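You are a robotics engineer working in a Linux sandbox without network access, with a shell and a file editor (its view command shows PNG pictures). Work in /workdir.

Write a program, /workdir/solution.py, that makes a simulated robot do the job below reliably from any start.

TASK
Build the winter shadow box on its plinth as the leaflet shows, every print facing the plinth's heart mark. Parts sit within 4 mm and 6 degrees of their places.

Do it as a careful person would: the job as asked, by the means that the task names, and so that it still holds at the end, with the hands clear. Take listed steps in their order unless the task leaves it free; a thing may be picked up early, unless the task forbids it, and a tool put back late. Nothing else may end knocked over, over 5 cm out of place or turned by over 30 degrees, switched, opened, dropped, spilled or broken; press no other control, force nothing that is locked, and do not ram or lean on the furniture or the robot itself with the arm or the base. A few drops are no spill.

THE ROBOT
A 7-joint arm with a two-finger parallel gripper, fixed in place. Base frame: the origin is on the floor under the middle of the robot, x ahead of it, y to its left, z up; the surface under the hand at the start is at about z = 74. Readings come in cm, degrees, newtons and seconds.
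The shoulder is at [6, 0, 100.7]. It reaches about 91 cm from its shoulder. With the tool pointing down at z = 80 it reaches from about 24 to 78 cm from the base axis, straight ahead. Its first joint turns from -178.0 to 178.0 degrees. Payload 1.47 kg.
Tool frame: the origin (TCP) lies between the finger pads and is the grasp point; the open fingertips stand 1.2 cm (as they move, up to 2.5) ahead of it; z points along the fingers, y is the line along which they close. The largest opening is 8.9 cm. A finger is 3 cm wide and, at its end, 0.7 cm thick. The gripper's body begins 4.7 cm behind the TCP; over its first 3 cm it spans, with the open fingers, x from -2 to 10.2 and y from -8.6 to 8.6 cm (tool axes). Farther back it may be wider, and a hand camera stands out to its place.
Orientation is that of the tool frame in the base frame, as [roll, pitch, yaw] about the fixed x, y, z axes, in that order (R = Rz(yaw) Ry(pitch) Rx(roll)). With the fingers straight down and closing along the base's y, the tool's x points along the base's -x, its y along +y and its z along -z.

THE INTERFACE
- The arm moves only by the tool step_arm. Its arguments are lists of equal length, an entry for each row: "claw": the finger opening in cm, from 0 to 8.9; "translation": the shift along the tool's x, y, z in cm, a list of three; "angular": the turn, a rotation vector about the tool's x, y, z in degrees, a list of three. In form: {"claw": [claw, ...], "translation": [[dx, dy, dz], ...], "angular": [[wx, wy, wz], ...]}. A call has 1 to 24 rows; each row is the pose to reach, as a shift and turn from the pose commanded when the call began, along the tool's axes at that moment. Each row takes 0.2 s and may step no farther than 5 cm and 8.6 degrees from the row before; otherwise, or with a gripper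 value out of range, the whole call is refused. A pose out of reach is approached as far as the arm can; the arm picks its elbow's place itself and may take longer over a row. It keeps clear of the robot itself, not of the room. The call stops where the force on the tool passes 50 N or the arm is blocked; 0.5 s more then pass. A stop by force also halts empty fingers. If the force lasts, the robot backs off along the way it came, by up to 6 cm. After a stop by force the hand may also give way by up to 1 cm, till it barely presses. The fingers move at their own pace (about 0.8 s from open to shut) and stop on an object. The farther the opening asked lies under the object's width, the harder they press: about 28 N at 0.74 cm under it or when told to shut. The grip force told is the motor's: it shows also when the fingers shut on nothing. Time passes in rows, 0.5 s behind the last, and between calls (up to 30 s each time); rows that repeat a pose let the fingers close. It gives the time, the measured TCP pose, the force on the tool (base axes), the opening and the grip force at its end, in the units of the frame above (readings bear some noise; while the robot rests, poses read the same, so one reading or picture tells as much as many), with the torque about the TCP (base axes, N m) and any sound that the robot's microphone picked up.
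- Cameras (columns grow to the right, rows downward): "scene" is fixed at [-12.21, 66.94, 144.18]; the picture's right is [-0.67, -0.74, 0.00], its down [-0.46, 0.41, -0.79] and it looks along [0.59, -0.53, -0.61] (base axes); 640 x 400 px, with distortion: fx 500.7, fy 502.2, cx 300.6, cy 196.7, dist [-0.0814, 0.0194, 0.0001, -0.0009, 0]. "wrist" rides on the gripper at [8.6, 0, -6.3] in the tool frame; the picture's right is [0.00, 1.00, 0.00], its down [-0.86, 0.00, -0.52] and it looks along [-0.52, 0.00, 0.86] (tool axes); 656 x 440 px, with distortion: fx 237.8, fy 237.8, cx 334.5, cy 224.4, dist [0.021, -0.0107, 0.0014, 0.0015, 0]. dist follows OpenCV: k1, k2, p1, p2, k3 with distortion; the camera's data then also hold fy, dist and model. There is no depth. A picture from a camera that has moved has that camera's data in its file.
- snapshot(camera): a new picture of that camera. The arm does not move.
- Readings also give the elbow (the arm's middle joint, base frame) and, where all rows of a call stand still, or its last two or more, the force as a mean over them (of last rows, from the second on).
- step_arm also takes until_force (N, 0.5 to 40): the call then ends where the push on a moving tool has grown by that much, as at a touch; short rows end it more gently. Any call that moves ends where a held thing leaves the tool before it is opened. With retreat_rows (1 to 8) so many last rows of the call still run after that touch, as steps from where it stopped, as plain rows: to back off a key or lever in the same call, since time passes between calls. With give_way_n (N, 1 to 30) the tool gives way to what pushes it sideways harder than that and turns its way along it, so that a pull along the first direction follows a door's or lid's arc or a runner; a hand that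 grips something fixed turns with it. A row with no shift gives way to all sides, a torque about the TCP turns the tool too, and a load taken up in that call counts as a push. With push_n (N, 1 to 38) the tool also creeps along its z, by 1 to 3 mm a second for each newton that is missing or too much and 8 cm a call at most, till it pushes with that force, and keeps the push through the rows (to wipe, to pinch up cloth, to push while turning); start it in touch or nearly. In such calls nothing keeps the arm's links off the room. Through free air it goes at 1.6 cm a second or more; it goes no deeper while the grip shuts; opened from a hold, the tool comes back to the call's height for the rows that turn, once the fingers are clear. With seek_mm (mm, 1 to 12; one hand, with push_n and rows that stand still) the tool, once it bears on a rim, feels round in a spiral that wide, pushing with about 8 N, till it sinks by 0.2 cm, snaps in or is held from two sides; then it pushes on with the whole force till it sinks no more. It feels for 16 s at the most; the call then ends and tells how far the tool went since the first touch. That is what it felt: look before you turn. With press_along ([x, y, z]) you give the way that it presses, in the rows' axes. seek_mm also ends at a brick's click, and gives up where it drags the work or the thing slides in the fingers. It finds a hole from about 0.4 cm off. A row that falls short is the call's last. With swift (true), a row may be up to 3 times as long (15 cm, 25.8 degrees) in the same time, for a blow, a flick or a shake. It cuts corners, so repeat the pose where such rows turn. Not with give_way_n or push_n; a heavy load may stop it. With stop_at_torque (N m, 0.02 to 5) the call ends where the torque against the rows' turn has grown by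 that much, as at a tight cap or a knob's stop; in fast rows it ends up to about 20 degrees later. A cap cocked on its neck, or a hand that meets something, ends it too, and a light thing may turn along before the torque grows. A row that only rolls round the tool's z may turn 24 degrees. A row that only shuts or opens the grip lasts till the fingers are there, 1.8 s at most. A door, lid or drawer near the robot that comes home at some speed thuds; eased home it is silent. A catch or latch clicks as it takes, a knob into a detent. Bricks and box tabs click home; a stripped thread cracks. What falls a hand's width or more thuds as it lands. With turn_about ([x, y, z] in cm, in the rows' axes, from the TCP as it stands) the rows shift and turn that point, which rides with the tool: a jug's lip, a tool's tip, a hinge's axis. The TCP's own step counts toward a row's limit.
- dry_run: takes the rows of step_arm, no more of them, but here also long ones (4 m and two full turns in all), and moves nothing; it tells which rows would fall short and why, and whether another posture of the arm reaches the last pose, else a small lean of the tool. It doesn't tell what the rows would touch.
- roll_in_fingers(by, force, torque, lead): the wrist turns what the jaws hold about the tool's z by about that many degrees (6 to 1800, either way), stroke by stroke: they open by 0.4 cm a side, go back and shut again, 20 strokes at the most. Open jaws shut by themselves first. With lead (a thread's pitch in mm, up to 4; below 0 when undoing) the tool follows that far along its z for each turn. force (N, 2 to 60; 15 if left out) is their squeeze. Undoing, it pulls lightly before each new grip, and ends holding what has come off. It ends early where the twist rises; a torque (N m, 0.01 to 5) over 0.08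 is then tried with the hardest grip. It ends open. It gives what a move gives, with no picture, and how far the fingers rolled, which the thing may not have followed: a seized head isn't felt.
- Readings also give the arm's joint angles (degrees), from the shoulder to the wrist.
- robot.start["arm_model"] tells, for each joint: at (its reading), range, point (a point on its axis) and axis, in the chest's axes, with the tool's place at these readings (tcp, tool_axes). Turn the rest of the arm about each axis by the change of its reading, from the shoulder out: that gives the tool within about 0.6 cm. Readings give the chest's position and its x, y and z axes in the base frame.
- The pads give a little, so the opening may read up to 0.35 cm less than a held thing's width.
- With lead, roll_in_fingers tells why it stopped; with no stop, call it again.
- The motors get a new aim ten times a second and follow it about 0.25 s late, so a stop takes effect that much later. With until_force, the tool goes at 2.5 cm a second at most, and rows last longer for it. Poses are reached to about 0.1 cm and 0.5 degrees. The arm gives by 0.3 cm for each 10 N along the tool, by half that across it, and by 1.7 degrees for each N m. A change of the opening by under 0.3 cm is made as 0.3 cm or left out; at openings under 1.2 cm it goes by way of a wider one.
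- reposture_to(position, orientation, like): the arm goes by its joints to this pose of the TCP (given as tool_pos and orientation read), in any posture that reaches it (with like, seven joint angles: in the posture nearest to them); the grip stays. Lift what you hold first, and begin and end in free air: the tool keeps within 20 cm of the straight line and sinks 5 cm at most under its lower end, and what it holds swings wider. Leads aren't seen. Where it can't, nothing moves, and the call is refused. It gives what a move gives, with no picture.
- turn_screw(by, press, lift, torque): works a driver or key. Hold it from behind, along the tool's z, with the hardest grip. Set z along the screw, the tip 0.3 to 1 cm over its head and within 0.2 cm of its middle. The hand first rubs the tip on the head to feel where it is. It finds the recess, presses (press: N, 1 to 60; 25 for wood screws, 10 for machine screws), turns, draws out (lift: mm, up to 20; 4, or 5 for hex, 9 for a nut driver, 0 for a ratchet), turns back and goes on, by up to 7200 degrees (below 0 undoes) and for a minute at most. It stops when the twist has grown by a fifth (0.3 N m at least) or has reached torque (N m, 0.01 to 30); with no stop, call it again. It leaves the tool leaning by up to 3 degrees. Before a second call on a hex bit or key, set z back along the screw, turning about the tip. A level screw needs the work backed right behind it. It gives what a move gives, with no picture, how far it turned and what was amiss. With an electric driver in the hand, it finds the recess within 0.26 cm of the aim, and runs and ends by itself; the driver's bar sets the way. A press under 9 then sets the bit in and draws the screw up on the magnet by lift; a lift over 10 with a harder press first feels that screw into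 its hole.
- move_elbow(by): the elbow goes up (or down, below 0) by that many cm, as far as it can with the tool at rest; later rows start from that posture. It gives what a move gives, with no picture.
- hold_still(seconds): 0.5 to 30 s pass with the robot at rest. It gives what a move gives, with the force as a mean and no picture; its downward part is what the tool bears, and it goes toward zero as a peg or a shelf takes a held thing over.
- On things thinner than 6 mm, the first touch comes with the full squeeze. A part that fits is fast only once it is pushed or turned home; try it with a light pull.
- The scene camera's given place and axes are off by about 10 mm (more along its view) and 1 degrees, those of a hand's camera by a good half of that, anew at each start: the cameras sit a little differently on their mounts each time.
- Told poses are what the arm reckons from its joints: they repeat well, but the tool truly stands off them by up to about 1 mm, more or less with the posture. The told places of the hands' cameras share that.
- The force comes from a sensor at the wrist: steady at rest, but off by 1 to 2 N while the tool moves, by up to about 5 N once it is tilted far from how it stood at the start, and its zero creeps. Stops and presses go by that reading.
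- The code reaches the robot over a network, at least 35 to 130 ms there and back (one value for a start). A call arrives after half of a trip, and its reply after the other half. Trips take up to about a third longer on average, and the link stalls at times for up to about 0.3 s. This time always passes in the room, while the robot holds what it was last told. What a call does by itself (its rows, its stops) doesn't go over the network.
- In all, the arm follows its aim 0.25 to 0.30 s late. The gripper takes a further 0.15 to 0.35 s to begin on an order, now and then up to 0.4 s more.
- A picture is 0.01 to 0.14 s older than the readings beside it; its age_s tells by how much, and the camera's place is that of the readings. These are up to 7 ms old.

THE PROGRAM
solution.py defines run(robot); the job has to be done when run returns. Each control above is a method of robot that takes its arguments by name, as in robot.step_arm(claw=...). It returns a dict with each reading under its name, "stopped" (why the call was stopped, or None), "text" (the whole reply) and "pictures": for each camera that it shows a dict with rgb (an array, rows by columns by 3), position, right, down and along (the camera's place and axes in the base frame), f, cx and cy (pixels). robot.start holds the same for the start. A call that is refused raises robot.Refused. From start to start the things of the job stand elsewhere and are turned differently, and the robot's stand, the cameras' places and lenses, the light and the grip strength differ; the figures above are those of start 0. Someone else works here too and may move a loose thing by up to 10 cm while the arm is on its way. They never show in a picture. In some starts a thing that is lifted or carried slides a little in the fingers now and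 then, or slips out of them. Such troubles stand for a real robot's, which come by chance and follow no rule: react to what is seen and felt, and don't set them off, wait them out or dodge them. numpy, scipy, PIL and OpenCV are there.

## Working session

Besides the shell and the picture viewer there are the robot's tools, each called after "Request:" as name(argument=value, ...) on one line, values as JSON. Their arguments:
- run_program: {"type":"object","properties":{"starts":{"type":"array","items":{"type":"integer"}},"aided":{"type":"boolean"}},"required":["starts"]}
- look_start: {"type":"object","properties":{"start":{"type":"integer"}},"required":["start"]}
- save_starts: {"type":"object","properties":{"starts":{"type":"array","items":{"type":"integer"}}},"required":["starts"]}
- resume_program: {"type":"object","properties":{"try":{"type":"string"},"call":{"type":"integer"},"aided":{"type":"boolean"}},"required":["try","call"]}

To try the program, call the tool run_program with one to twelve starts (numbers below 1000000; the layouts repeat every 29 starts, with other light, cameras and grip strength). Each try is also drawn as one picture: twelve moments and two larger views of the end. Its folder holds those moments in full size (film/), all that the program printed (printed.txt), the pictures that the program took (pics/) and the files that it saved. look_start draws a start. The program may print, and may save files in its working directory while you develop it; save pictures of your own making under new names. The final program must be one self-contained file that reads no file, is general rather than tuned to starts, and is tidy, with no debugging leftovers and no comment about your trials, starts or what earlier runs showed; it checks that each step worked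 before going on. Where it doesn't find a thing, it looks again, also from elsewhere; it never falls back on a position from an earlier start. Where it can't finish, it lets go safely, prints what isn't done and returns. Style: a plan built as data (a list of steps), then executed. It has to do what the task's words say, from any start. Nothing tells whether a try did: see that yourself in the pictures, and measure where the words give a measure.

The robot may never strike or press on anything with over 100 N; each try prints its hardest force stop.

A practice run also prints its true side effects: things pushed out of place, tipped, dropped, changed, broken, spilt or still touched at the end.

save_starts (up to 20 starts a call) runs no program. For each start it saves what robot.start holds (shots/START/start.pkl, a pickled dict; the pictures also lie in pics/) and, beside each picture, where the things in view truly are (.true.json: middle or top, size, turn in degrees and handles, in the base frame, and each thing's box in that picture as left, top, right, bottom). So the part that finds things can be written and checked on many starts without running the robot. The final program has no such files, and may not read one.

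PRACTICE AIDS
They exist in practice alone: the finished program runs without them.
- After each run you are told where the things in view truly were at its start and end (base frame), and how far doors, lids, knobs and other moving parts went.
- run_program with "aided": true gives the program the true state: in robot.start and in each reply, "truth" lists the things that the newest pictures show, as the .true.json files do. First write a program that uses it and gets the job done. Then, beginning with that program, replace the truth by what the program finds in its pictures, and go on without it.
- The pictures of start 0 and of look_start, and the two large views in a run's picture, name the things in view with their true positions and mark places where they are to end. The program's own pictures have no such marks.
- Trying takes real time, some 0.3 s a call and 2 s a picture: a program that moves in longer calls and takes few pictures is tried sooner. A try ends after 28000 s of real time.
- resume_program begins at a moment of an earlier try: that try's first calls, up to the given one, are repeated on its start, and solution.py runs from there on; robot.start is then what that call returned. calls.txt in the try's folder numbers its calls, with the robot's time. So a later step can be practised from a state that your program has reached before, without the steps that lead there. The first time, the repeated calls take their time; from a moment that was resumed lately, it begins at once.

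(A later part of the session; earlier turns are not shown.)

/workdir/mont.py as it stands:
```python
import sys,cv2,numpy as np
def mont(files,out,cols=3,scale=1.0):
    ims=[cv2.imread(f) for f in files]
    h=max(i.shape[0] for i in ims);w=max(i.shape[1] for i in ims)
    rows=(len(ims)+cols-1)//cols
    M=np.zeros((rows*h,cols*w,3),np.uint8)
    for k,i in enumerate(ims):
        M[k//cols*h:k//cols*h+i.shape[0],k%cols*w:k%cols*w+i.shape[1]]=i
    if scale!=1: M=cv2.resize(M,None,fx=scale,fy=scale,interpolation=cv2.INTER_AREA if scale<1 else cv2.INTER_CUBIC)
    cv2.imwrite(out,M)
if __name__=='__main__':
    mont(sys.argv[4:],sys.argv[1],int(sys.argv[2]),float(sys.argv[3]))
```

```bash
cd /workdir; cat > tab.py <<'E'
import pickle,json,numpy as np
np.set_printoptions(precision=2,suppress=True,linewidth=200)
for s in range(40):
    st=pickle.load(open(f'shots/{s}/start.pkl','rb'))
    T={}
    for c in('scene','wrist'):
        for t in json.load(open(f'shots/{s}/pics/000_{c}.true.json'))['things']:
            T.setdefault(t['name'],[])
            if t['centre'] not in [x['centre'] for x in T[t['name']]]: T[t['name']].append(t)
    w=st['pictures']['wrist']
    print(s,'tool',st['tool_pos'],st['orientation'],'cam',np.array(w['position'])-st['tool_pos'],w['along'],w['f'],w['rgb'].shape,'chest',st['chest position'], st['gripper_width'])
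    for n in ['shadow box kit board','slotted plinth','battery tea light','shadow box lid','shadow box leaflet','fir tree']:
        print('    ',n,[(t['centre'],t['yaw'],t['size']) for t in T.get(n,[])])
E
python3 tab.py
```

```text
0 tool [42.38, 32.54, 104.39] [180.0, 0.0, 180.0] cam [-8.65  0.01  6.31] [ 0.52 -0.   -0.86] 237.8 (440, 656, 3) chest [0.01, -0.02, 100.7] 8.88
     shadow box kit board [([39.2, 17.0, 75.3], -90.0, [56.0, 30.0, 2.7])]
     slotted plinth [([36.2, 17.0, 76.0], -90.0, [16.0, 14.0, 2.0])]
     battery tea light [([48.3, 12.3, 77.3], 78.0, [3.7, 3.7, 4.5])]
     shadow box lid [([34.2, -6.6, 76.4], 38.0, [14.9, 12.6, 2.8])]
     shadow box leaflet [([69.2, 24.5, 87.3], -93.0, [42.0, 19.3, 26.5])]
     fir tree [([33.2, 40.5, 78.2], -90.0, [3.0, 0.3, 5.7])]
1 tool [31.77, 39.21, 102.55] [180.0, 0.0, -180.0] cam [-8.61 -0.04  6.26] [ 0.52 -0.   -0.86] 237.8 (440, 656, 3) chest [0.01, -0.0, 100.72] 8.88
     shadow box kit board [([39.2, 27.0, 75.3], -90.0, [56.0, 30.0, 2.7])]
     slotted plinth [([36.2, 27.0, 76.0], -90.0, [16.0, 14.0, 2.0])]
     battery tea light [([46.6, 24.3, 77.3], 171.0, [3.7, 3.7, 4.5])]
     shadow box lid [([33.2, 7.5, 76.4], -90.0, [14.9, 12.6, 2.8])]
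     shadow box leaflet [([69.4, 28.4, 87.3], -85.0, [42.0, 19.3, 26.5])]
     fir tree [([33.2, 50.5, 78.2], -90.0, [3.0, 0.3, 5.7])]
2 tool [47.82, 5.89, 105.2] [-179.9, 0.0, -179.9] cam [-8.58  0.    6.26] [ 0.52 -0.   -0.86] 237.8 (440, 656, 3) chest [-0.0, -0.01, 100.7] 8.89
     shadow box kit board [([44.2, 12.0, 75.3], -90.0, [56.0, 30.0, 2.7])]
     slotted plinth [([41.2, 12.0, 76.0], -90.0, [16.0, 14.0, 2.0])]
     battery tea light [([57.2, 11.1, 77.3], 126.0, [3.7, 3.7, 4.5])]
     shadow box lid [([40.0, -7.4, 76.4], 30.0, [14.9, 12.6, 2.8])]
     shadow box leaflet [([75.9, 9.4, 87.3], -96.0, [42.0, 19.3, 26.5])]
     fir tree [([38.2, 35.5, 78.2], -90.0, [3.0, 0.3, 5.7])]
3 tool [12.34, 51.13, 108.93] [180.0, 0.0, -180.0] cam [-8.6  -0.02  6.28] [ 0.52  0.   -0.86] 237.8 (440, 656, 3) chest [-0.01, -0.01, 100.7] 8.9
     shadow box kit board []
     slotted plinth []
     battery tea light [([51.1, 20.2, 77.3], 60.0, [3.7, 3.7, 4.5])]
     shadow box lid [([35.6, 0.8, 76.4], -56.0, [14.9, 12.6, 2.8])]
     shadow box leaflet []
     fir tree [([33.2, 45.5, 78.2], -90.0, [3.0, 0.3, 5.7])]
4 tool [37.25, 14.29, 109.65] [-180.0, -0.1, -180.0] cam [-8.63  0.01  6.28] [ 0.52  0.   -0.86] 237.8 (440, 656, 3) chest [-0.01, 0.01, 100.71] 8.9
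     shadow box kit board [([39.2, 22.0, 75.3], -90.0, [56.0, 30.0, 2.7])]
     slotted plinth [([36.2, 22.0, 76.0], -90.0, [16.0, 14.0, 2.0])]
     battery tea light [([47.8, 15.4, 77.3], 175.0, [3.7, 3.7, 4.5])]
     shadow box lid [([34.4, -2.4, 76.4], 34.0, [14.9, 12.6, 2.8])]
     shadow box leaflet [([73.0, 16.4, 87.3], -90.0, [42.0, 19.3, 26.5])]
     fir tree [([33.2, 45.5, 78.2], -90.0, [3.0, 0.3, 5.7])]
5 tool [28.93, 32.89, 100.28] [-180.0, 0.0, -179.9] cam [-8.62 -0.02  6.25] [ 0.52  0.   -0.86] 237.8 (440, 656, 3) chest [0.0, 0.0, 100.69] 8.87
     shadow box kit board [([39.2, 22.0, 75.3], -90.0, [56.0, 30.0, 2.7])]
     slotted plinth [([36.2, 22.0, 76.0], -90.0, [16.0, 14.0, 2.0])]
     battery tea light [([22.7, 21.7, 76.8], 130.0, [3.7, 3.7, 4.5])]
     shadow box lid [([36.5, 2.5, 76.4], 168.0, [14.9, 12.6, 2.8])]
     shadow box leaflet []
     fir tree [([33.2, 45.5, 78.2], -90.0, [3.0, 0.3, 5.7])]
6 tool [46.05, -4.88, 106.19] [-180.0, 0.0, -179.9] cam [-8.62  0.01  6.26] [ 0.52  0.   -0.86] 237.8 (440, 656, 3) chest [0.01, -0.01, 100.7] 8.89
     shadow box kit board []
     slotted plinth [([46.2, 27.0, 76.0], -90.0, [16.0, 14.0, 2.0])]
     battery tea light [([57.8, 22.4, 77.3], -146.0, [3.7, 3.7, 4.5])]
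     shadow box lid [([40.9, -0.6, 76.2], -166.0, [14.9, 12.6, 2.8])]
     shadow box leaflet []
     fir tree [([43.2, 50.5, 78.2], -90.0, [3.0, 0.3, 5.7])]
7 tool [44.69, -12.02, 104.91] [180.0, 0.0, -179.9] cam [-8.61 -0.03  6.28] [ 0.52  0.   -0.86] 237.8 (440, 656, 3) chest [0.0, 0.01, 100.7] 8.88
     shadow box kit board [([49.2, 17.0, 75.3], -90.0, [56.0, 30.0, 2.7])]
     slotted plinth [([46.2, 17.0, 76.0], -90.0, [16.0, 14.0, 2.0])]
     battery tea light [([62.9, 23.6, 77.3], -35.0, [3.7, 3.7, 4.5])]
     shadow box lid [([47.6, -1.9, 76.4], -102.0, [14.9, 12.6, 2.8])]
     shadow box leaflet []
     fir tree [([43.2, 40.5, 78.2], -90.0, [3.0, 0.3, 5.7])]
8 tool [16.13, 34.78, 103.54] [-179.9, 0.1, 179.8] cam [-8.6   0.05  6.25] [ 0.52 -0.   -0.85] 237.8 (440, 656, 3) chest [-0.01, -0.01, 100.72] 8.89
     shadow box kit board [([49.2, 27.0, 75.3], -90.0, [56.0, 30.0, 2.7])]
     slotted plinth [([46.2, 27.0, 76.0], -90.0, [16.0, 14.0, 2.0])]
     battery tea light [([63.2, 24.1, 77.3], 178.0, [3.7, 3.7, 4.5])]
     shadow box lid [([42.1, 4.0, 76.4], 93.0, [14.9, 12.6, 2.8])]
     shadow box leaflet []
     fir tree [([43.2, 50.5, 78.2], -90.0, [3.0, 0.3, 5.7])]
9 tool [46.15, 3.2, 99.29] [180.0, 0.0, -180.0] cam [-8.63  0.02  6.28] [ 0.52  0.   -0.86] 237.8 (440, 656, 3) chest [0.0, -0.0, 100.71] 8.9
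     shadow box kit board [([49.2, 27.0, 75.3], -90.0, [56.0, 30.0, 2.7])]
     slotted plinth [([46.2, 27.0, 76.0], -90.0, [16.0, 14.0, 2.0])]
     battery tea light [([59.3, 21.7, 77.3], -106.0, [3.7, 3.7, 4.5])]
     shadow box lid [([38.3, 1.6, 76.2], 5.0, [14.9, 12.6, 2.8])]
     shadow box leaflet []
     fir tree [([43.2, 50.5, 78.2], -90.0, [3.0, 0.3, 5.7])]
10 tool [39.09, 19.72, 108.18] [179.9, 0.1, -179.9] cam [-8.63 -0.05  6.3 ] [ 0.52  0.   -0.86] 237.8 (440, 656, 3) chest [-0.01, 0.01, 100.69] 8.88
     shadow box kit board [([44.2, 12.0, 75.3], -90.0, [56.0, 30.0, 2.7])]
     slotted plinth [([41.2, 12.0, 76.0], -90.0, [16.0, 14.0, 2.0])]
     battery tea light [([58.2, 2.8, 77.3], -173.0, [3.7, 3.7, 4.5])]
     shadow box lid [([36.5, -9.0, 76.4], -61.0, [14.9, 12.6, 2.8])]
     shadow box leaflet [([72.7, 14.4, 87.3], -93.0, [42.0, 19.3, 26.5])]
     fir tree [([38.2, 35.5, 78.2], -90.0, [3.0, 0.3, 5.7])]
11 tool [20.76, 34.24, 108.92] [180.0, -0.1, 179.8] cam [-8.4   0.    5.85] [ 0.52 -0.   -0.86] 237.8 (440, 656, 3) chest [0.0, -0.01, 100.71] 8.88
     shadow box kit board [([49.2, 32.0, 75.3], -90.0, [56.0, 30.0, 2.7])]
     slotted plinth [([46.2, 32.0, 76.0], -90.0, [16.0, 14.0, 2.0])]
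     battery tea light [([62.1, 35.0, 77.3], 45.0, [3.7, 3.7, 4.5])]
     shadow box lid [([41.4, 6.8, 76.4], -84.0, [14.9, 12.6, 2.8])]
     shadow box leaflet []
     fir tree [([43.2, 55.5, 78.2], -90.0, [3.0, 0.3, 5.7])]
12 tool [39.07, 2.69, 105.7] [-180.0, 0.1, 180.0] cam [-8.63  0.01  6.28] [ 0.52 -0.   -0.85] 237.8 (440, 656, 3) chest [-0.01, 0.01, 100.7] 8.87
     shadow box kit board [([44.2, 17.0, 75.3], -90.0, [56.0, 30.0, 2.7])]
     slotted plinth [([41.2, 17.0, 76.0], -90.0, [16.0, 14.0, 2.0])]
     battery tea light [([58.0, 18.9, 77.3], 137.0, [3.7, 3.7, 4.5])]
     shadow box lid [([35.9, -10.6, 76.4], -109.0, [14.9, 12.6, 2.8])]
     shadow box leaflet []
     fir tree [([38.2, 40.5, 78.2], -90.0, [3.0, 0.3, 5.7])]
13 tool [19.12, 33.47, 108.27] [-180.0, 0.0, -179.9] cam [-8.64 -0.02  6.27] [ 0.52  0.   -0.86] 237.8 (440, 656, 3) chest [0.01, -0.0, 100.72] 8.88
     shadow box kit board [([39.2, 32.0, 75.3], -90.0, [56.0, 30.0, 2.7])]
     slotted plinth [([36.2, 32.0, 76.0], -90.0, [16.0, 14.0, 2.0])]
     battery tea light [([48.1, 34.4, 77.3], 139.0, [3.7, 3.7, 4.5])]
     shadow box lid [([30.9, 9.3, 76.4], -135.0, [14.9, 12.6, 2.8])]
     shadow box leaflet []
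     fir tree [([33.2, 55.5, 78.2], -90.0, [3.0, 0.3, 5.7])]
14 tool [30.24, 40.19, 104.31] [180.0, 0.0, 180.0] cam [-8.62 -0.02  6.3 ] [ 0.52 -0.   -0.86] 237.8 (440, 656, 3) chest [-0.0, 0.0, 100.71] 8.88
     shadow box kit board [([49.2, 17.0, 75.3], -90.0, [56.0, 30.0, 2.7])]
     slotted plinth [([46.2, 17.0, 76.0], -90.0, [16.0, 14.0, 2.0])]
     battery tea light [([35.1, 26.1, 77.3], -162.0, [3.7, 3.7, 4.5])]
     shadow box lid [([41.5, -9.3, 76.4], -140.0, [14.9, 12.6, 2.8])]
     shadow box leaflet []
     fir tree [([43.2, 40.5, 78.2], -90.0, [3.0, 0.3, 5.7])]
15 tool [26.9, 43.29, 108.57] [-180.0, 0.0, -179.9] cam [-8.62 -0.01  6.29] [ 0.52 -0.   -0.86] 237.8 (440, 656, 3) chest [-0.0, 0.0, 100.7] 8.88
     shadow box kit board [([39.2, 22.0, 75.3], -90.0, [56.0, 30.0, 2.7])]
     slotted plinth [([36.2, 22.0, 76.0], -90.0, [16.0, 14.0, 2.0])]
     battery tea light [([58.7, 15.3, 75.8], 90.0, [3.7, 3.7, 4.5])]
     shadow box lid [([29.7, 4.2, 76.4], -162.0, [14.9, 12.6, 2.8])]
     shadow box leaflet []
     fir tree [([33.2, 45.5, 78.2], -90.0, [3.0, 0.3, 5.7])]
16 tool [44.64, 29.25, 102.32] [-179.8, 0.0, -179.9] cam [-8.62  0.01  6.3 ] [ 0.52 -0.   -0.86] 237.8 (440, 656, 3) chest [0.0, -0.02, 100.71] 8.88
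     shadow box kit board [([39.2, 22.0, 75.3], -90.0, [56.0, 30.0, 2.7])]
     slotted plinth [([36.2, 22.0, 76.0], -90.0, [16.0, 14.0, 2.0])]
     battery tea light [([24.4, 22.4, 77.3], 60.0, [3.7, 3.7, 4.5])]
     shadow box lid [([30.2, -1.8, 76.4], 77.0, [14.9, 12.6, 2.8])]
     shadow box leaflet [([69.0, 21.4, 87.3], -93.0, [42.0, 19.3, 26.5])]
     fir tree [([33.2, 45.5, 78.2], -90.0, [3.0, 0.3, 5.7])]
17 tool [42.97, 7.69, 100.55] [180.0, 0.0, 180.0] cam [-8.64 -0.03  6.29] [ 0.52  0.   -0.86] 237.8 (440, 656, 3) chest [-0.0, -0.01, 100.71] 8.88
     shadow box kit board [([39.2, 27.0, 75.3], -90.0, [56.0, 30.0, 2.7])]
     slotted plinth [([36.2, 27.0, 76.0], -90.0, [16.0, 14.0, 2.0])]
     battery tea light [([48.1, 17.6, 77.3], 157.0, [3.7, 3.7, 4.5])]
     shadow box lid [([29.4, 5.4, 76.4], 170.0, [14.9, 12.6, 2.8])]
     shadow box leaflet [([69.2, 23.9, 87.3], -91.0, [42.0, 19.3, 26.5])]
     fir tree [([33.2, 50.5, 78.2], -90.0, [3.0, 0.3, 5.7])]
18 tool [45.89, -6.21, 104.12] [180.0, 0.1, 180.0] cam [-8.61 -0.06  6.26] [ 0.52  0.   -0.86] 237.8 (440, 656, 3) chest [-0.01, 0.0, 100.7] 8.87
     shadow box kit board [([39.2, 22.0, 75.3], -90.0, [56.0, 30.0, 2.7])]
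     slotted plinth [([36.2, 22.0, 76.0], -90.0, [16.0, 14.0, 2.0])]
     battery tea light [([59.0, 22.7, 75.8], -90.0, [3.7, 3.7, 4.5])]
     shadow box lid [([28.9, 2.9, 76.4], -66.0, [14.9, 12.6, 2.8])]
     shadow box leaflet []
     fir tree [([33.2, 45.5, 78.2], -90.0, [3.0, 0.3, 5.7])]
19 tool [39.12, 1.46, 105.87] [179.9, -0.1, -180.0] cam [-8.58  0.04  6.28] [ 0.52  0.   -0.86] 237.8 (440, 656, 3) chest [0.01, 0.01, 100.69] 8.89
     shadow box kit board [([39.2, 22.0, 75.3], -90.0, [56.0, 30.0, 2.7])]
     slotted plinth [([36.2, 22.0, 76.0], -90.0, [16.0, 14.0, 2.0])]
     battery tea light [([50.1, 26.6, 77.3], 66.0, [3.7, 3.7, 4.5])]
     shadow box lid [([28.9, 3.2, 76.4], 12.0, [14.9, 12.6, 2.8])]
     shadow box leaflet []
     fir tree [([33.2, 45.5, 78.2], -90.0, [3.0, 0.3, 5.7])]
20 tool [42.83, 17.48, 107.77] [-180.0, 0.0, 180.0] cam [-8.63 -0.04  6.27] [ 0.52 -0.   -0.86] 237.8 (440, 656, 3) chest [-0.0, -0.0, 100.71] 8.88
     shadow box kit board [([44.2, 27.0, 75.3], -90.0, [56.0, 30.0, 2.7])]
     slotted plinth [([41.2, 27.0, 76.0], -90.0, [16.0, 14.0, 2.0])]
     battery tea light [([60.7, 17.2, 76.8], -53.0, [3.7, 3.7, 4.5])]
     shadow box lid [([38.2, 7.5, 76.4], -90.0, [14.9, 12.6, 2.8])]
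     shadow box leaflet [([75.5, 29.3, 87.3], -93.0, [42.0, 19.3, 26.5])]
     fir tree [([38.2, 50.5, 78.2], -90.0, [3.0, 0.3, 5.7])]
21 tool [46.08, -4.54, 107.21] [180.0, 0.0, -179.9] cam [-8.65  0.01  6.27] [ 0.52  0.   -0.86] 237.8 (440, 656, 3) chest [0.01, 0.01, 100.7] 8.89
     shadow box kit board [([49.2, 22.0, 75.3], -90.0, [56.0, 30.0, 2.7])]
     slotted plinth [([46.2, 22.0, 76.0], -90.0, [16.0, 14.0, 2.0])]
     battery tea light [([34.9, 15.1, 77.3], -75.0, [3.7, 3.7, 4.5])]
     shadow box lid [([40.6, -4.6, 76.4], 106.0, [14.9, 12.6, 2.8])]
     shadow box leaflet []
     fir tree [([43.2, 45.5, 78.2], -90.0, [3.0, 0.3, 5.7])]
22 tool [27.1, 36.91, 109.86] [180.0, 0.0, -180.0] cam [-8.61  0.01  6.31] [ 0.52  0.   -0.86] 237.8 (440, 656, 3) chest [0.01, -0.01, 100.71] 8.87
     shadow box kit board [([39.2, 17.0, 75.3], -90.0, [56.0, 30.0, 2.7])]
     slotted plinth [([36.2, 17.0, 76.0], -90.0, [16.0, 14.0, 2.0])]
     battery tea light [([40.1, -7.2, 77.3], 64.0, [3.7, 3.7, 4.5])]
     shadow box lid [([27.7, -4.9, 76.3], 99.0, [14.9, 12.6, 2.8])]
     shadow box leaflet []
     fir tree [([33.2, 40.5, 78.2], -90.0, [3.0, 0.3, 5.7])]
23 tool [13.76, 47.1, 101.98] [180.0, 0.0, -180.0] cam [-8.6   0.01  6.28] [ 0.52  0.   -0.86] 237.8 (440, 656, 3) chest [0.0, -0.0, 100.71] 8.89
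     shadow box kit board []
     slotted plinth []
     battery tea light [([27.2, 5.6, 77.3], 92.0, [3.7, 3.7, 4.5])]
     shadow box lid [([29.3, -8.0, 76.4], -103.0, [14.9, 12.6, 2.8])]
     shadow box leaflet []
     fir tree [([33.2, 40.5, 78.2], -90.0, [3.0, 0.3, 5.7])]
24 tool [38.59, 36.92, 107.18] [180.0, 0.0, 180.0] cam [-8.43  0.01  5.96] [ 0.52  0.   -0.86] 237.8 (440, 656, 3) chest [0.0, -0.01, 100.71] 8.87
     shadow box kit board [([39.2, 17.0, 75.3], -90.0, [56.0, 30.0, 2.7])]
     slotted plinth [([36.2, 17.0, 76.0], -90.0, [16.0, 14.0, 2.0])]
     battery tea light [([25.2, 17.6, 77.3], 156.0, [3.7, 3.7, 4.5])]
     shadow box lid [([31.8, -7.3, 76.4], -40.0, [14.9, 12.6, 2.8])]
     shadow box leaflet []
     fir tree [([33.2, 40.5, 78.2], -90.0, [3.0, 0.3, 5.7])]
25 tool [41.3, 3.38, 106.42] [-179.9, 0.0, 180.0] cam [-8.66  0.02  6.27] [ 0.52 -0.   -0.86] 237.8 (440, 656, 3) chest [-0.01, 0.0, 100.7] 8.88
     shadow box kit board [([49.2, 27.0, 75.3], -90.0, [56.0, 30.0, 2.7])]
     slotted plinth [([46.2, 27.0, 76.0], -90.0, [16.0, 14.0, 2.0])]
     battery tea light [([59.4, 35.3, 77.3], 52.0, [3.7, 3.7, 4.5])]
     shadow box lid [([38.8, 7.5, 76.4], 18.0, [14.9, 12.6, 2.8])]
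     shadow box leaflet []
     fir tree [([43.2, 50.5, 78.2], -90.0, [3.0, 0.3, 5.7])]
26 tool [45.24, 9.95, 106.14] [180.0, 0.0, 180.0] cam [-8.64  0.02  6.25] [ 0.52 -0.   -0.86] 237.8 (440, 656, 3) chest [-0.01, -0.0, 100.71] 8.88
     shadow box kit board [([54.2, 22.0, 75.3], -90.0, [56.0, 30.0, 2.7])]
     slotted plinth [([51.2, 22.0, 76.0], -90.0, [16.0, 14.0, 2.0])]
     battery tea light [([63.3, 31.1, 77.3], 41.0, [3.7, 3.7, 4.5])]
     shadow box lid [([42.4, 1.3, 76.4], 95.0, [14.9, 12.6, 2.8])]
     shadow box leaflet []
     fir tree [([48.2, 45.5, 78.2], -90.0, [3.0, 0.3, 5.7])]
27 tool [16.71, 37.13, 101.41] [-180.0, 0.0, -179.9] cam [-8.65 -0.02  6.3 ] [ 0.52  0.   -0.86] 237.8 (440, 656, 3) chest [-0.02, -0.02, 100.69] 8.88
     shadow box kit board [([39.2, 32.0, 75.3], -90.0, [56.0, 30.0, 2.7])]
     slotted plinth [([36.2, 32.0, 76.0], -90.0, [16.0, 14.0, 2.0])]
     battery tea light [([48.0, 29.5, 77.3], -4.0, [3.7, 3.7, 4.5])]
     shadow box lid [([34.9, 14.7, 76.4], -9.0, [14.9, 12.6, 2.8])]
     shadow box leaflet []
     fir tree [([33.2, 55.5, 78.2], -90.0, [3.0, 0.3, 5.7])]
28 tool [14.03, 45.47, 110.05] [-179.9, 0.0, -179.7] cam [-8.63 -0.04  6.3 ] [ 0.52  0.   -0.86] 237.8 (440, 656, 3) chest [-0.01, -0.01, 100.69] 8.89
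     shadow box kit board []
     slotted plinth []
     battery tea light [([54.4, 29.0, 77.3], -78.0, [3.7, 3.7, 4.5])]
     shadow box lid [([33.7, -4.9, 76.2], -63.0, [14.9, 12.6, 2.8])]
     shadow box leaflet []
     fir tree [([38.2, 45.5, 78.2], -90.0, [3.0, 0.3, 5.7])]
29 tool [45.78, 6.83, 101.91] [-179.9, 0.0, 180.0] cam [-8.62  0.    6.27] [ 0.52 -0.   -0.86] 237.8 (440, 656, 3) chest [0.01, 0.02, 100.69] 8.89
     shadow box kit board [([39.2, 17.0, 75.3], -90.0, [56.0, 30.0, 2.7])]
     slotted plinth [([36.2, 17.0, 76.0], -90.0, [16.0, 14.0, 2.0])]
     battery tea light [([48.3, 12.3, 77.3], 78.0, [3.7, 3.7, 4.5])]
     shadow box lid [([34.2, -6.6, 76.4], 38.0, [14.9, 12.6, 2.8])]
     shadow box leaflet [([69.2, 24.5, 87.3], -93.0, [42.0, 19.3, 26.5])]
     fir tree [([33.2, 40.5, 78.2], -90.0, [3.0, 0.3, 5.7])]
30 tool [32.29, 41.68, 102.57] [-180.0, 0.0, -179.9] cam [-8.63 -0.01  6.29] [ 0.52  0.   -0.86] 237.8 (440, 656, 3) chest [-0.0, -0.0, 100.7] 8.89
     shadow box kit board [([39.2, 27.0, 75.3], -90.0, [56.0, 30.0, 2.7])]
     slotted plinth [([36.2, 27.0, 76.0], -90.0, [16.0, 14.0, 2.0])]
     battery tea light [([46.6, 24.3, 77.3], 171.0, [3.7, 3.7, 4.5])]
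     shadow box lid [([33.2, 7.5, 76.4], -90.0, [14.9, 12.6, 2.8])]
     shadow box leaflet [([69.4, 28.4, 87.3], -85.0, [42.0, 19.3, 26.5])]
     fir tree [([33.2, 50.5, 78.2], -90.0, [3.0, 0.3, 5.7])]
31 tool [39.09, 2.29, 109.07] [180.0, 0.0, 180.0] cam [-8.6  -0.02  6.29] [ 0.52  0.   -0.86] 237.8 (440, 656, 3) chest [-0.01, 0.01, 100.7] 8.88
     shadow box kit board [([44.2, 12.0, 75.3], -90.0, [56.0, 30.0, 2.7])]
     slotted plinth [([41.2, 12.0, 76.0], -90.0, [16.0, 14.0, 2.0])]
     battery tea light [([57.2, 11.1, 77.3], 126.0, [3.7, 3.7, 4.5])]
     shadow box lid [([40.0, -7.4, 76.4], 30.0, [14.9, 12.6, 2.8])]
     shadow box leaflet []
     fir tree [([38.2, 35.5, 78.2], -90.0, [3.0, 0.3, 5.7])]
32 tool [45.09, 10.5, 102.14] [-180.0, 0.0, -180.0] cam [-8.63 -0.02  6.28] [ 0.52 -0.   -0.85] 237.8 (440, 656, 3) chest [-0.0, -0.01, 100.7] 8.87
     shadow box kit board [([39.2, 22.0, 75.3], -90.0, [56.0, 30.0, 2.7])]
     slotted plinth [([36.2, 22.0, 76.0], -90.0, [16.0, 14.0, 2.0])]
     battery tea light [([51.1, 20.2, 77.3], 60.0, [3.7, 3.7, 4.5])]
     shadow box lid [([35.6, 0.8, 76.4], -56.0, [14.9, 12.6, 2.8])]
     shadow box leaflet [([66.0, 23.0, 87.3], -91.0, [42.0, 19.3, 26.5])]
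     fir tree [([33.2, 45.5, 78.2], -90.0, [3.0, 0.3, 5.7])]
33 tool [20.57, 38.85, 101.48] [179.9, 0.0, -180.0] cam [-8.61 -0.01  6.29] [ 0.52  0.   -0.86] 237.8 (440, 656, 3) chest [-0.0, 0.02, 100.7] 8.89
     shadow box kit board [([39.2, 22.0, 75.3], -90.0, [56.0, 30.0, 2.7])]
     slotted plinth [([36.2, 22.0, 76.0], -90.0, [16.0, 14.0, 2.0])]
     battery tea light [([47.8, 15.4, 77.3], 175.0, [3.7, 3.7, 4.5])]
     shadow box lid [([34.4, -2.4, 76.4], 34.0, [14.9, 12.6, 2.8])]
     shadow box leaflet []
     fir tree [([33.2, 45.5, 78.2], -90.0, [3.0, 0.3, 5.7])]
34 tool [41.32, -1.23, 108.8] [180.0, 0.0, -180.0] cam [-8.62  0.05  6.28] [ 0.52 -0.   -0.86] 237.8 (440, 656, 3) chest [0.0, 0.0, 100.7] 8.89
     shadow box kit board [([39.2, 22.0, 75.3], -90.0, [56.0, 30.0, 2.7])]
     slotted plinth [([36.2, 22.0, 76.0], -90.0, [16.0, 14.0, 2.0])]
     battery tea light [([22.7, 21.7, 76.8], 130.0, [3.7, 3.7, 4.5])]
     shadow box lid [([36.5, 2.5, 76.4], 168.0, [14.9, 12.6, 2.8])]
     shadow box leaflet []
     fir tree [([33.2, 45.5, 78.2], -90.0, [3.0, 0.3, 5.7])]
35 tool [45.72, 7.22, 106.71] [179.9, 0.1, 179.9] cam [-8.59 -0.02  6.27] [ 0.52 -0.   -0.86] 237.8 (440, 656, 3) chest [-0.01, 0.01, 100.7] 8.88
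     shadow box kit board [([49.2, 27.0, 75.3], -90.0, [56.0, 30.0, 2.7])]
     slotted plinth [([46.2, 27.0, 76.0], -90.0, [16.0, 14.0, 2.0])]
     battery tea light [([57.8, 22.4, 77.3], -146.0, [3.7, 3.7, 4.5])]
     shadow box lid [([40.9, -0.6, 76.2], -166.0, [14.9, 12.6, 2.8])]
     shadow box leaflet []
     fir tree [([43.2, 50.5, 78.2], -90.0, [3.0, 0.3, 5.7])]
36 tool [13.54, 36.33, 101.02] [180.0, 0.1, -179.9] cam [-8.6   0.    6.28] [ 0.52  0.   -0.86] 237.8 (440, 656, 3) chest [-0.01, -0.0, 100.69] 8.89
     shadow box kit board []
     slotted plinth []
     battery tea light [([62.9, 23.6, 77.3], -35.0, [3.7, 3.7, 4.5])]
     shadow box lid [([47.6, -1.9, 76.4], -102.0, [14.9, 12.6, 2.8])]
     shadow box leaflet []
     fir tree [([43.2, 40.5, 78.2], -90.0, [3.0, 0.3, 5.7])]
37 tool [38.52, -7.07, 109.65] [180.0, 0.1, -179.9] cam [-8.59 -0.03  6.29] [ 0.52  0.   -0.86] 237.8 (440, 656, 3) chest [0.01, 0.02, 100.7] 8.88
     shadow box kit board []
     slotted plinth []
     battery tea light [([63.2, 24.1, 77.3], 178.0, [3.7, 3.7, 4.5])]
     shadow box lid [([42.1, 4.0, 76.4], 93.0, [14.9, 12.6, 2.8])]
     shadow box leaflet []
     fir tree [([43.2, 50.5, 78.2], -90.0, [3.0, 0.3, 5.7])]
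38 tool [40.3, 22.78, 104.19] [-180.0, 0.1, -179.7] cam [-8.66 -0.02  6.25] [ 0.52  0.   -0.85] 237.8 (440, 656, 3) chest [0.0, -0.0, 100.71] 8.87
     shadow box kit board [([49.2, 27.0, 75.3], -90.0, [56.0, 30.0, 2.7])]
     slotted plinth [([46.2, 27.0, 76.0], -90.0, [16.0, 14.0, 2.0])]
     battery tea light [([59.3, 21.7, 77.3], -106.0, [3.7, 3.7, 4.5])]
     shadow box lid [([38.3, 1.6, 76.2], 5.0, [14.9, 12.6, 2.8])]
     shadow box leaflet [([79.2, 23.0, 87.3], -95.0, [42.0, 19.3, 26.5])]
     fir tree [([43.2, 50.5, 78.2], -90.0, [3.0, 0.3, 5.7])]
39 tool [22.23, 43.93, 109.1] [180.0, 0.0, -179.8] cam [-8.62 -0.03  6.26] [ 0.52  0.   -0.85] 237.8 (440, 656, 3) chest [-0.0, -0.0, 100.7] 8.87
     shadow box kit board []
     slotted plinth []
     battery tea light [([58.2, 2.8, 77.3], -173.0, [3.7, 3.7, 4.5])]
     shadow box lid [([36.5, -9.0, 76.4], -61.0, [14.9, 12.6, 2.8])]
     shadow box leaflet []
     fir tree [([38.2, 35.5, 78.2], -90.0, [3.0, 0.3, 5.7])]
```

Request:
look_start(start=4)

```text
time: 0.0
tool_pos: [37.25, 14.29, 109.65]
orientation: [-180.0, -0.1, -180.0]
contact_force: [0.0, 0.0, 0.0]
wrist_torque: [0.0, 0.0, 0.0]
gripper_width: 8.9
finger_force: 0.0
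joint angles: [63.7, -30.5, -28.6, 119.9, -14.1, 87.6, -140.8]
elbow: [3.39, -10.9, 128.31]
chest position: [-0.01, 0.01, 100.71]
chest axes: [[1.0, 0.0004, 0.0], [-0.0004, 1.0, 0.0], [0.0, 0.0, 1.0]]
pictures: runs/003_start4/pics/000_scene.png, runs/003_start4/pics/000_wrist.png
```

View /workdir/runs/003_start4/pics/000_scene.png

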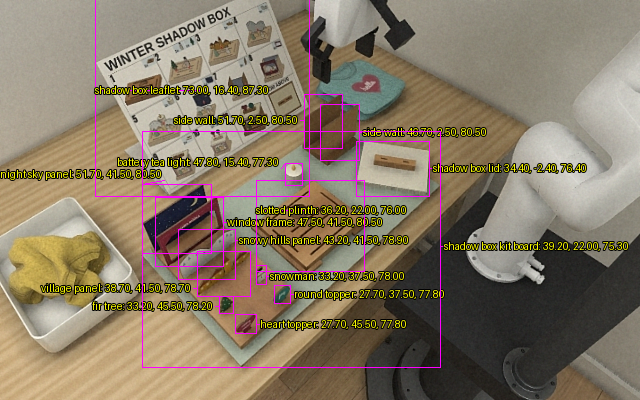

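```bash
cd /workdir; python3 mont.py v/a.png 3 1 shots/{15,18,20,22,23,14,24,27,28}/pics/000_scene.png;  python3 mont.py v/b.png 3 1 shots/{15,18,20,22,23,14,24,27,28}/pics/000_wrist.png; python3 - <<'E'
import json,pickle,numpy as np
for s in (15,18,20,5,6,9,22,28):
    for c in ('scene','wrist'):
        for t in json.load(open(f'shots/{s}/pics/000_{c}.true.json'))['things']:
            if t['name'] in('battery tea light','shadow box lid'): print(s,t)
names=set()
for s in range(40):
    for c in ('scene','wrist'):
        for t in json.load(open(f'shots/{s}/pics/000_{c}.true.json'))['things']: names.add(t['name'])
    st=pickle.load(open(f'shots/{s}/start.pkl','rb'))
    w=st['pictures']['wrist'];c=st['pictures']['scene']
    print(s,w['f'],w['fy'],w['cx'],w['cy'],w['dist'],c['position'],c['f'],c['rgb'].shape)
print(names)
E
```

```text
15 {'name': 'battery tea light', 'centre': [58.7, 15.3, 75.8], 'size': [3.7, 3.7, 4.5], 'yaw': 90.0, 'tilt': 90, 'foot_top_z': [73.7, 78.0], 'box': [253, 206, 264, 216]}
15 {'name': 'shadow box lid', 'centre': [29.7, 4.2, 76.4], 'size': [14.9, 12.6, 2.8], 'yaw': -162.0, 'tilt': 0, 'foot_top_z': [75.0, 77.8], 'box': [310, 202, 345, 223]}
15 {'name': 'battery tea light', 'centre': [58.7, 15.3, 75.8], 'size': [3.7, 3.7, 4.5], 'yaw': 90.0, 'tilt': 90, 'foot_top_z': [73.7, 78.0], 'box': [200, 278, 219, 292]}
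15 {'name': 'shadow box lid', 'centre': [29.7, 4.2, 76.4], 'size': [14.9, 12.6, 2.8], 'yaw': -162.0, 'tilt': 0, 'foot_top_z': [75.0, 77.8], 'box': [26, 102, 162, 214]}
18 {'name': 'battery tea light', 'centre': [59.0, 22.7, 75.8], 'size': [3.7, 3.7, 4.5], 'yaw': -90.0, 'tilt': 90, 'foot_top_z': [73.3, 78.4], 'box': [229, 207, 247, 224]}
18 {'name': 'shadow box lid', 'centre': [28.9, 2.9, 76.4], 'size': [14.9, 12.6, 2.8], 'yaw': -66.0, 'tilt': 0, 'foot_top_z': [75.0, 77.8], 'box': [344, 181, 394, 224]}
18 {'name': 'battery tea light', 'centre': [59.0, 22.7, 75.8], 'size': [3.7, 3.7, 4.5], 'yaw': -90.0, 'tilt': 90, 'foot_top_z': [73.3, 78.4], 'box': [490, 210, 523, 237]}
18 {'name': 'shadow box lid', 'centre': [28.9, 2.9, 76.4], 'size': [14.9, 12.6, 2.8], 'yaw': -66.0, 'tilt': 0, 'foot_top_z': [75.0, 77.8], 'box': [339, -18, 500, 83]}
20 {'name': 'battery tea light', 'centre': [60.7, 17.2, 76.8], 'size': [3.7, 3.7, 4.5], 'yaw': -53.0, 'tilt': 27, 'foot_top_z': [73.6, 80.0], 'box': [195, 198, 218, 220]}
20 {'name': 'shadow box lid', 'centre': [38.2, 7.5, 76.4], 'size': [14.9, 12.6, 2.8], 'yaw': -90.0, 'tilt': 0, 'foot_top_z': [75.0, 77.8], 'box': [282, 180, 353, 230]}
20 {'name': 'battery tea light', 'centre': [60.7, 17.2, 76.8], 'size': [3.7, 3.7, 4.5], 'yaw': -53.0, 'tilt': 27, 'foot_top_z': [73.6, 80.0], 'box': [324, 231, 343, 257]}
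20 {'name': 'shadow box lid', 'centre': [38.2, 7.5, 76.4], 'size': [14.9, 12.6, 2.8], 'yaw': -90.0, 'tilt': 0, 'foot_top_z': [75.0, 77.8], 'box': [202, 61, 321, 160]}
5 {'name': 'battery tea light', 'centre': [22.7, 21.7, 76.8], 'size': [3.7, 3.7, 4.5], 'yaw': 130.0, 'tilt': 28, 'foot_top_z': [73.6, 80.0], 'box': [339, 233, 363, 257]}
5 {'name': 'shadow box lid', 'centre': [36.5, 2.5, 76.4], 'size': [14.9, 12.6, 2.8], 'yaw': 168.0, 'tilt': 0, 'foot_top_z': [75.0, 77.8], 'box': [235, 166, 313, 211]}
5 {'name': 'battery tea light', 'centre': [22.7, 21.7, 76.8], 'size': [3.7, 3.7, 4.5], 'yaw': 130.0, 'tilt': 28, 'foot_top_z': [73.6, 80.0], 'box': [219, 91, 259, 133]}
5 {'name': 'shadow box lid', 'centre': [36.5, 2.5, 76.4], 'size': [14.9, 12.6, 2.8], 'yaw': 168.0, 'tilt': 0, 'foot_top_z': [75.0, 77.8], 'box': [60, 151, 181, 258]}
6 {'name': 'battery tea light', 'centre': [57.8, 22.4, 77.3], 'size': [3.7, 3.7, 4.5], 'yaw': -146.0, 'tilt': 0, 'foot_top_z': [75.0, 79.5], 'box': [218, 211, 237, 233]}
6 {'name': 'shadow box lid', 'centre': [40.9, -0.6, 76.2], 'size': [14.9, 12.6, 2.8], 'yaw': -166.0, 'tilt': 5, 'foot_top_z': [74.0, 78.5], 'box': [268, 122, 342, 169]}
6 {'name': 'battery tea light', 'centre': [57.8, 22.4, 77.3], 'size': [3.7, 3.7, 4.5], 'yaw': -146.0, 'tilt': 0, 'foot_top_z': [75.0, 79.5], 'box': [473, 204, 505, 231]}
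6 {'name': 'shadow box lid', 'centre': [40.9, -0.6, 76.2], 'size': [14.9, 12.6, 2.8], 'yaw': -166.0, 'tilt': 5, 'foot_top_z': [74.0, 78.5], 'box': [305, 28, 415, 169]}
9 {'name': 'battery tea light', 'centre': [59.3, 21.7, 77.3], 'size': [3.7, 3.7, 4.5], 'yaw': -106.0, 'tilt': 0, 'foot_top_z': [75.0, 79.5], 'box': [234, 203, 252, 223]}
9 {'name': 'shadow box lid', 'centre': [38.3, 1.6, 76.2], 'size': [14.9, 12.6, 2.8], 'yaw': 5.0, 'tilt': 5, 'foot_top_z': [74.0, 78.5], 'box': [323, 165, 395, 213]}
9 {'name': 'battery tea light', 'centre': [59.3, 21.7, 77.3], 'size': [3.7, 3.7, 4.5], 'yaw': -106.0, 'tilt': 0, 'foot_top_z': [75.0, 79.5], 'box': [443, 234, 477, 265]}
9 {'name': 'shadow box lid', 'centre': [38.3, 1.6, 76.2], 'size': [14.9, 12.6, 2.8], 'yaw': 5.0, 'tilt': 5, 'foot_top_z': [74.0, 78.5], 'box': [246, -18, 382, 160]}
22 {'name': 'battery tea light', 'centre': [40.1, -7.2, 77.3], 'size': [3.7, 3.7, 4.5], 'yaw': 64.0, 'tilt': 0, 'foot_top_z': [75.0, 79.5], 'box': [295, 173, 311, 193]}
22 {'name': 'shadow box lid', 'centre': [27.7, -4.9, 76.3], 'size': [14.9, 12.6, 2.8], 'yaw': 99.0, 'tilt': 6, 'foot_top_z': [74.0, 78.6], 'box': [326, 180, 384, 224]}
22 {'name': 'battery tea light', 'centre': [40.1, -7.2, 77.3], 'size': [3.7, 3.7, 4.5], 'yaw': 64.0, 'tilt': 0, 'foot_top_z': [75.0, 79.5], 'box': [77, 197, 111, 221]}
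22 {'name': 'shadow box lid', 'centre': [27.7, -4.9, 76.3], 'size': [14.9, 12.6, 2.8], 'yaw': 99.0, 'tilt': 6, 'foot_top_z': [74.0, 78.6], 'box': [8, 87, 138, 183]}
28 {'name': 'battery tea light', 'centre': [54.4, 29.0, 77.3], 'size': [3.7, 3.7, 4.5], 'yaw': -78.0, 'tilt': 0, 'foot_top_z': [75.0, 79.5], 'box': [236, 210, 251, 229]}
28 {'name': 'shadow box lid', 'centre': [33.7, -4.9, 76.2], 'size': [14.9, 12.6, 2.8], 'yaw': -63.0, 'tilt': 5, 'foot_top_z': [74.0, 78.4], 'box': [364, 179, 420, 226]}
28 {'name': 'battery tea light', 'centre': [54.4, 29.0, 77.3], 'size': [3.7, 3.7, 4.5], 'yaw': -78.0, 'tilt': 0, 'foot_top_z': [75.0, 79.5], 'box': [257, 300, 275, 319]}
28 {'name': 'shadow box lid', 'centre': [33.7, -4.9, 76.2], 'size': [14.9, 12.6, 2.8], 'yaw': -63.0, 'tilt': 5, 'foot_top_z': [74.0, 78.4], 'box': [42, 196, 141, 271]}
0 237.8 237.8 334.5 224.4 [ 0.021  -0.0107  0.0014  0.0015  0.    ] [-12.21  66.94 144.18] 500.7 (400, 640, 3)
1 237.8 237.8 334.5 224.4 [ 0.021  -0.0107  0.0014  0.0015  0.    ] [ 18.73 -21.1  155.73] 448.5 (400, 640, 3)
2 237.8 237.8 334.5 224.4 [ 0.021  -0.0107  0.0014  0.0015  0.    ] [ 10.8   57.14 154.17] 468.7 (400, 640, 3)
3 237.8 237.8 334.5 224.4 [ 0.021  -0.0107  0.0014  0.0015  0.    ] [ -9.87  95.88 173.59] 520.6 (400, 640, 3)
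4 237.8 237.8 334.5 224.4 [ 0.021  -0.0107  0.0014  0.0015  0.    ] [ -3.01  62.58 151.51] 466.1 (400, 640, 3)
5 237.8 237.8 334.5 224.4 [ 0.021  -0.0107  0.0014  0.0015  0.    ] [ 39.11  91.32 142.98] 515.5 (400, 640, 3)
6 237.8 237.8 334.5 224.4 [ 0.021  -0.0107  0.0014  0.0015  0.    ] [ 43.86  79.35 158.12] 478.1 (400, 640, 3)
7 237.8 237.8 334.5 224.4 [ 0.021  -0.0107  0.0014  0.0015  0.    ] [ 19.24  69.62 149.42] 445.1 (400, 640, 3)
8 237.8 237.8 334.5 224.4 [ 0.021  -0.0107  0.0014  0.0015  0.    ] [ 19.14  83.4  147.56] 453.1 (400, 640, 3)
9 237.8 237.8 334.5 224.4 [ 0.021  -0.0107  0.0014  0.0015  0.    ] [ 19.02  83.83 144.04] 451.6 (400, 640, 3)
10 237.8 237.8 334.5 224.4 [ 0.021  -0.0107  0.0014  0.0015  0.    ] [ 26.1   60.34 156.65] 438.2 (400, 640, 3)
11 237.8 237.8 334.5 224.4 [ 0.021  -0.0107  0.0014  0.0015  0.    ] [1.3000e-01 7.7820e+01 1.4063e+02] 469.9 (400, 640, 3)
12 237.8 237.8 334.5 224.4 [ 0.021  -0.0107  0.0014  0.0015  0.    ] [ -6.45  93.97 224.01] 520.6 (400, 640, 3)
13 237.8 237.8 334.5 224.4 [ 0.021  -0.0107  0.0014  0.0015  0.    ] [-20.93  86.68 178.85] 520.6 (400, 640, 3)
14 237.8 237.8 334.5 224.4 [ 0.021  -0.0107  0.0014  0.0015  0.    ] [  9.67 105.48 154.88] 520.6 (400, 640, 3)
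15 237.8 237.8 334.5 224.4 [ 0.021  -0.0107  0.0014  0.0015  0.    ] [-28.77 182.23 208.94] 520.6 (400, 640, 3)
16 237.8 237.8 334.5 224.4 [ 0.021  -0.0107  0.0014  0.0015  0.    ] [ -1.27  75.94 140.61] 459.4 (400, 640, 3)
17 237.8 237.8 334.5 224.4 [ 0.021  -0.0107  0.0014  0.0015  0.    ] [-27.44  91.   166.91] 520.6 (400, 640, 3)
18 237.8 237.8 334.5 224.4 [ 0.021  -0.0107  0.0014  0.0015  0.    ] [  1.63  99.02 175.72] 520.6 (400, 640, 3)
19 237.8 237.8 334.5 224.4 [ 0.021  -0.0107  0.0014  0.0015  0.    ] [ -0.16  75.71 144.56] 463.0 (400, 640, 3)
20 237.8 237.8 334.5 224.4 [ 0.021  -0.0107  0.0014  0.0015  0.    ] [ 20.54  95.5  133.69] 486.3 (400, 640, 3)
21 237.8 237.8 334.5 224.4 [ 0.021  -0.0107  0.0014  0.0015  0.    ] [ 10.45  54.57 157.25] 440.4 (400, 640, 3)
22 237.8 237.8 334.5 224.4 [ 0.021  -0.0107  0.0014  0.0015  0.    ] [ 20.56  85.29 140.61] 486.0 (400, 640, 3)
23 237.8 237.8 334.5 224.4 [ 0.021  -0.0107  0.0014  0.0015  0.    ] [-24.61 140.71 168.44] 520.6 (400, 640, 3)
24 237.8 237.8 334.5 224.4 [ 0.021  -0.0107  0.0014  0.0015  0.    ] [ -0.21  11.74 206.4 ] 520.6 (400, 640, 3)
25 237.8 237.8 334.5 224.4 [ 0.021  -0.0107  0.0014  0.0015  0.    ] [ 23.03  71.8  158.41] 405.8 (400, 640, 3)
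26 237.8 237.8 334.5 224.4 [ 0.021  -0.0107  0.0014  0.0015  0.    ] [ -7.28  64.92 132.6 ] 520.6 (400, 640, 3)
27 237.8 237.8 334.5 224.4 [ 0.021  -0.0107  0.0014  0.0015  0.    ] [ -7.81  72.97 151.49] 474.0 (400, 640, 3)
28 237.8 237.8 334.5 224.4 [ 0.021  -0.0107  0.0014  0.0015  0.    ] [-27.32  86.59 165.07] 520.6 (400, 640, 3)
29 237.8 237.8 334.5 224.4 [ 0.021  -0.0107  0.0014  0.0015  0.    ] [ -4.66  53.51 160.12] 506.6 (400, 640, 3)
30 237.8 237.8 334.5 224.4 [ 0.021  -0.0107  0.0014  0.0015  0.    ] [-20.64  70.47 133.77] 514.8 (400, 640, 3)
31 237.8 237.8 334.5 224.4 [ 0.021  -0.0107  0.0014  0.0015  0.    ] [  2.67  54.06 152.24] 414.5 (400, 640, 3)
32 237.8 237.8 334.5 224.4 [ 0.021  -0.0107  0.0014  0.0015  0.    ] [-14.2   88.77 175.22] 520.6 (400, 640, 3)
33 237.8 237.8 334.5 224.4 [ 0.021  -0.0107  0.0014  0.0015  0.    ] [ 14.23  87.15 132.29] 466.3 (400, 640, 3)
34 237.8 237.8 334.5 224.4 [ 0.021  -0.0107  0.0014  0.0015  0.    ] [ 16.28 113.07 169.45] 520.6 (400, 640, 3)
35 237.8 237.8 334.5 224.4 [ 0.021  -0.0107  0.0014  0.0015  0.    ] [ 31.68  80.62 155.76] 450.5 (400, 640, 3)
36 237.8 237.8 334.5 224.4 [ 0.021  -0.0107  0.0014  0.0015  0.    ] [ 10.93  54.19 157.66] 414.7 (400, 640, 3)
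37 237.8 237.8 334.5 224.4 [ 0.021  -0.0107  0.0014  0.0015  0.    ] [  1.42  80.83 139.32] 490.8 (400, 640, 3)
38 237.8 237.8 334.5 224.4 [ 0.021  -0.0107  0.0014  0.0015  0.    ] [ 17.17  82.69 144.52] 447.5 (400, 640, 3)
39 237.8 237.8 334.5 224.4 [ 0.021  -0.0107  0.0014  0.0015  0.    ] [  9.17 -34.48 153.73] 444.0 (400, 640, 3)
{'night sky panel', 'snowy hills panel', 'window frame', 'slotted plinth', 'yellow t-shirt', 'village panel', 'fir tree', 'shadow box kit board', 't-shirt basket', 'shadow box leaflet', 'snowman', 'heart topper', 'round topper', 'folded teal t-shirt', 'shadow box lid', 'side wall', 'battery tea light'}
```

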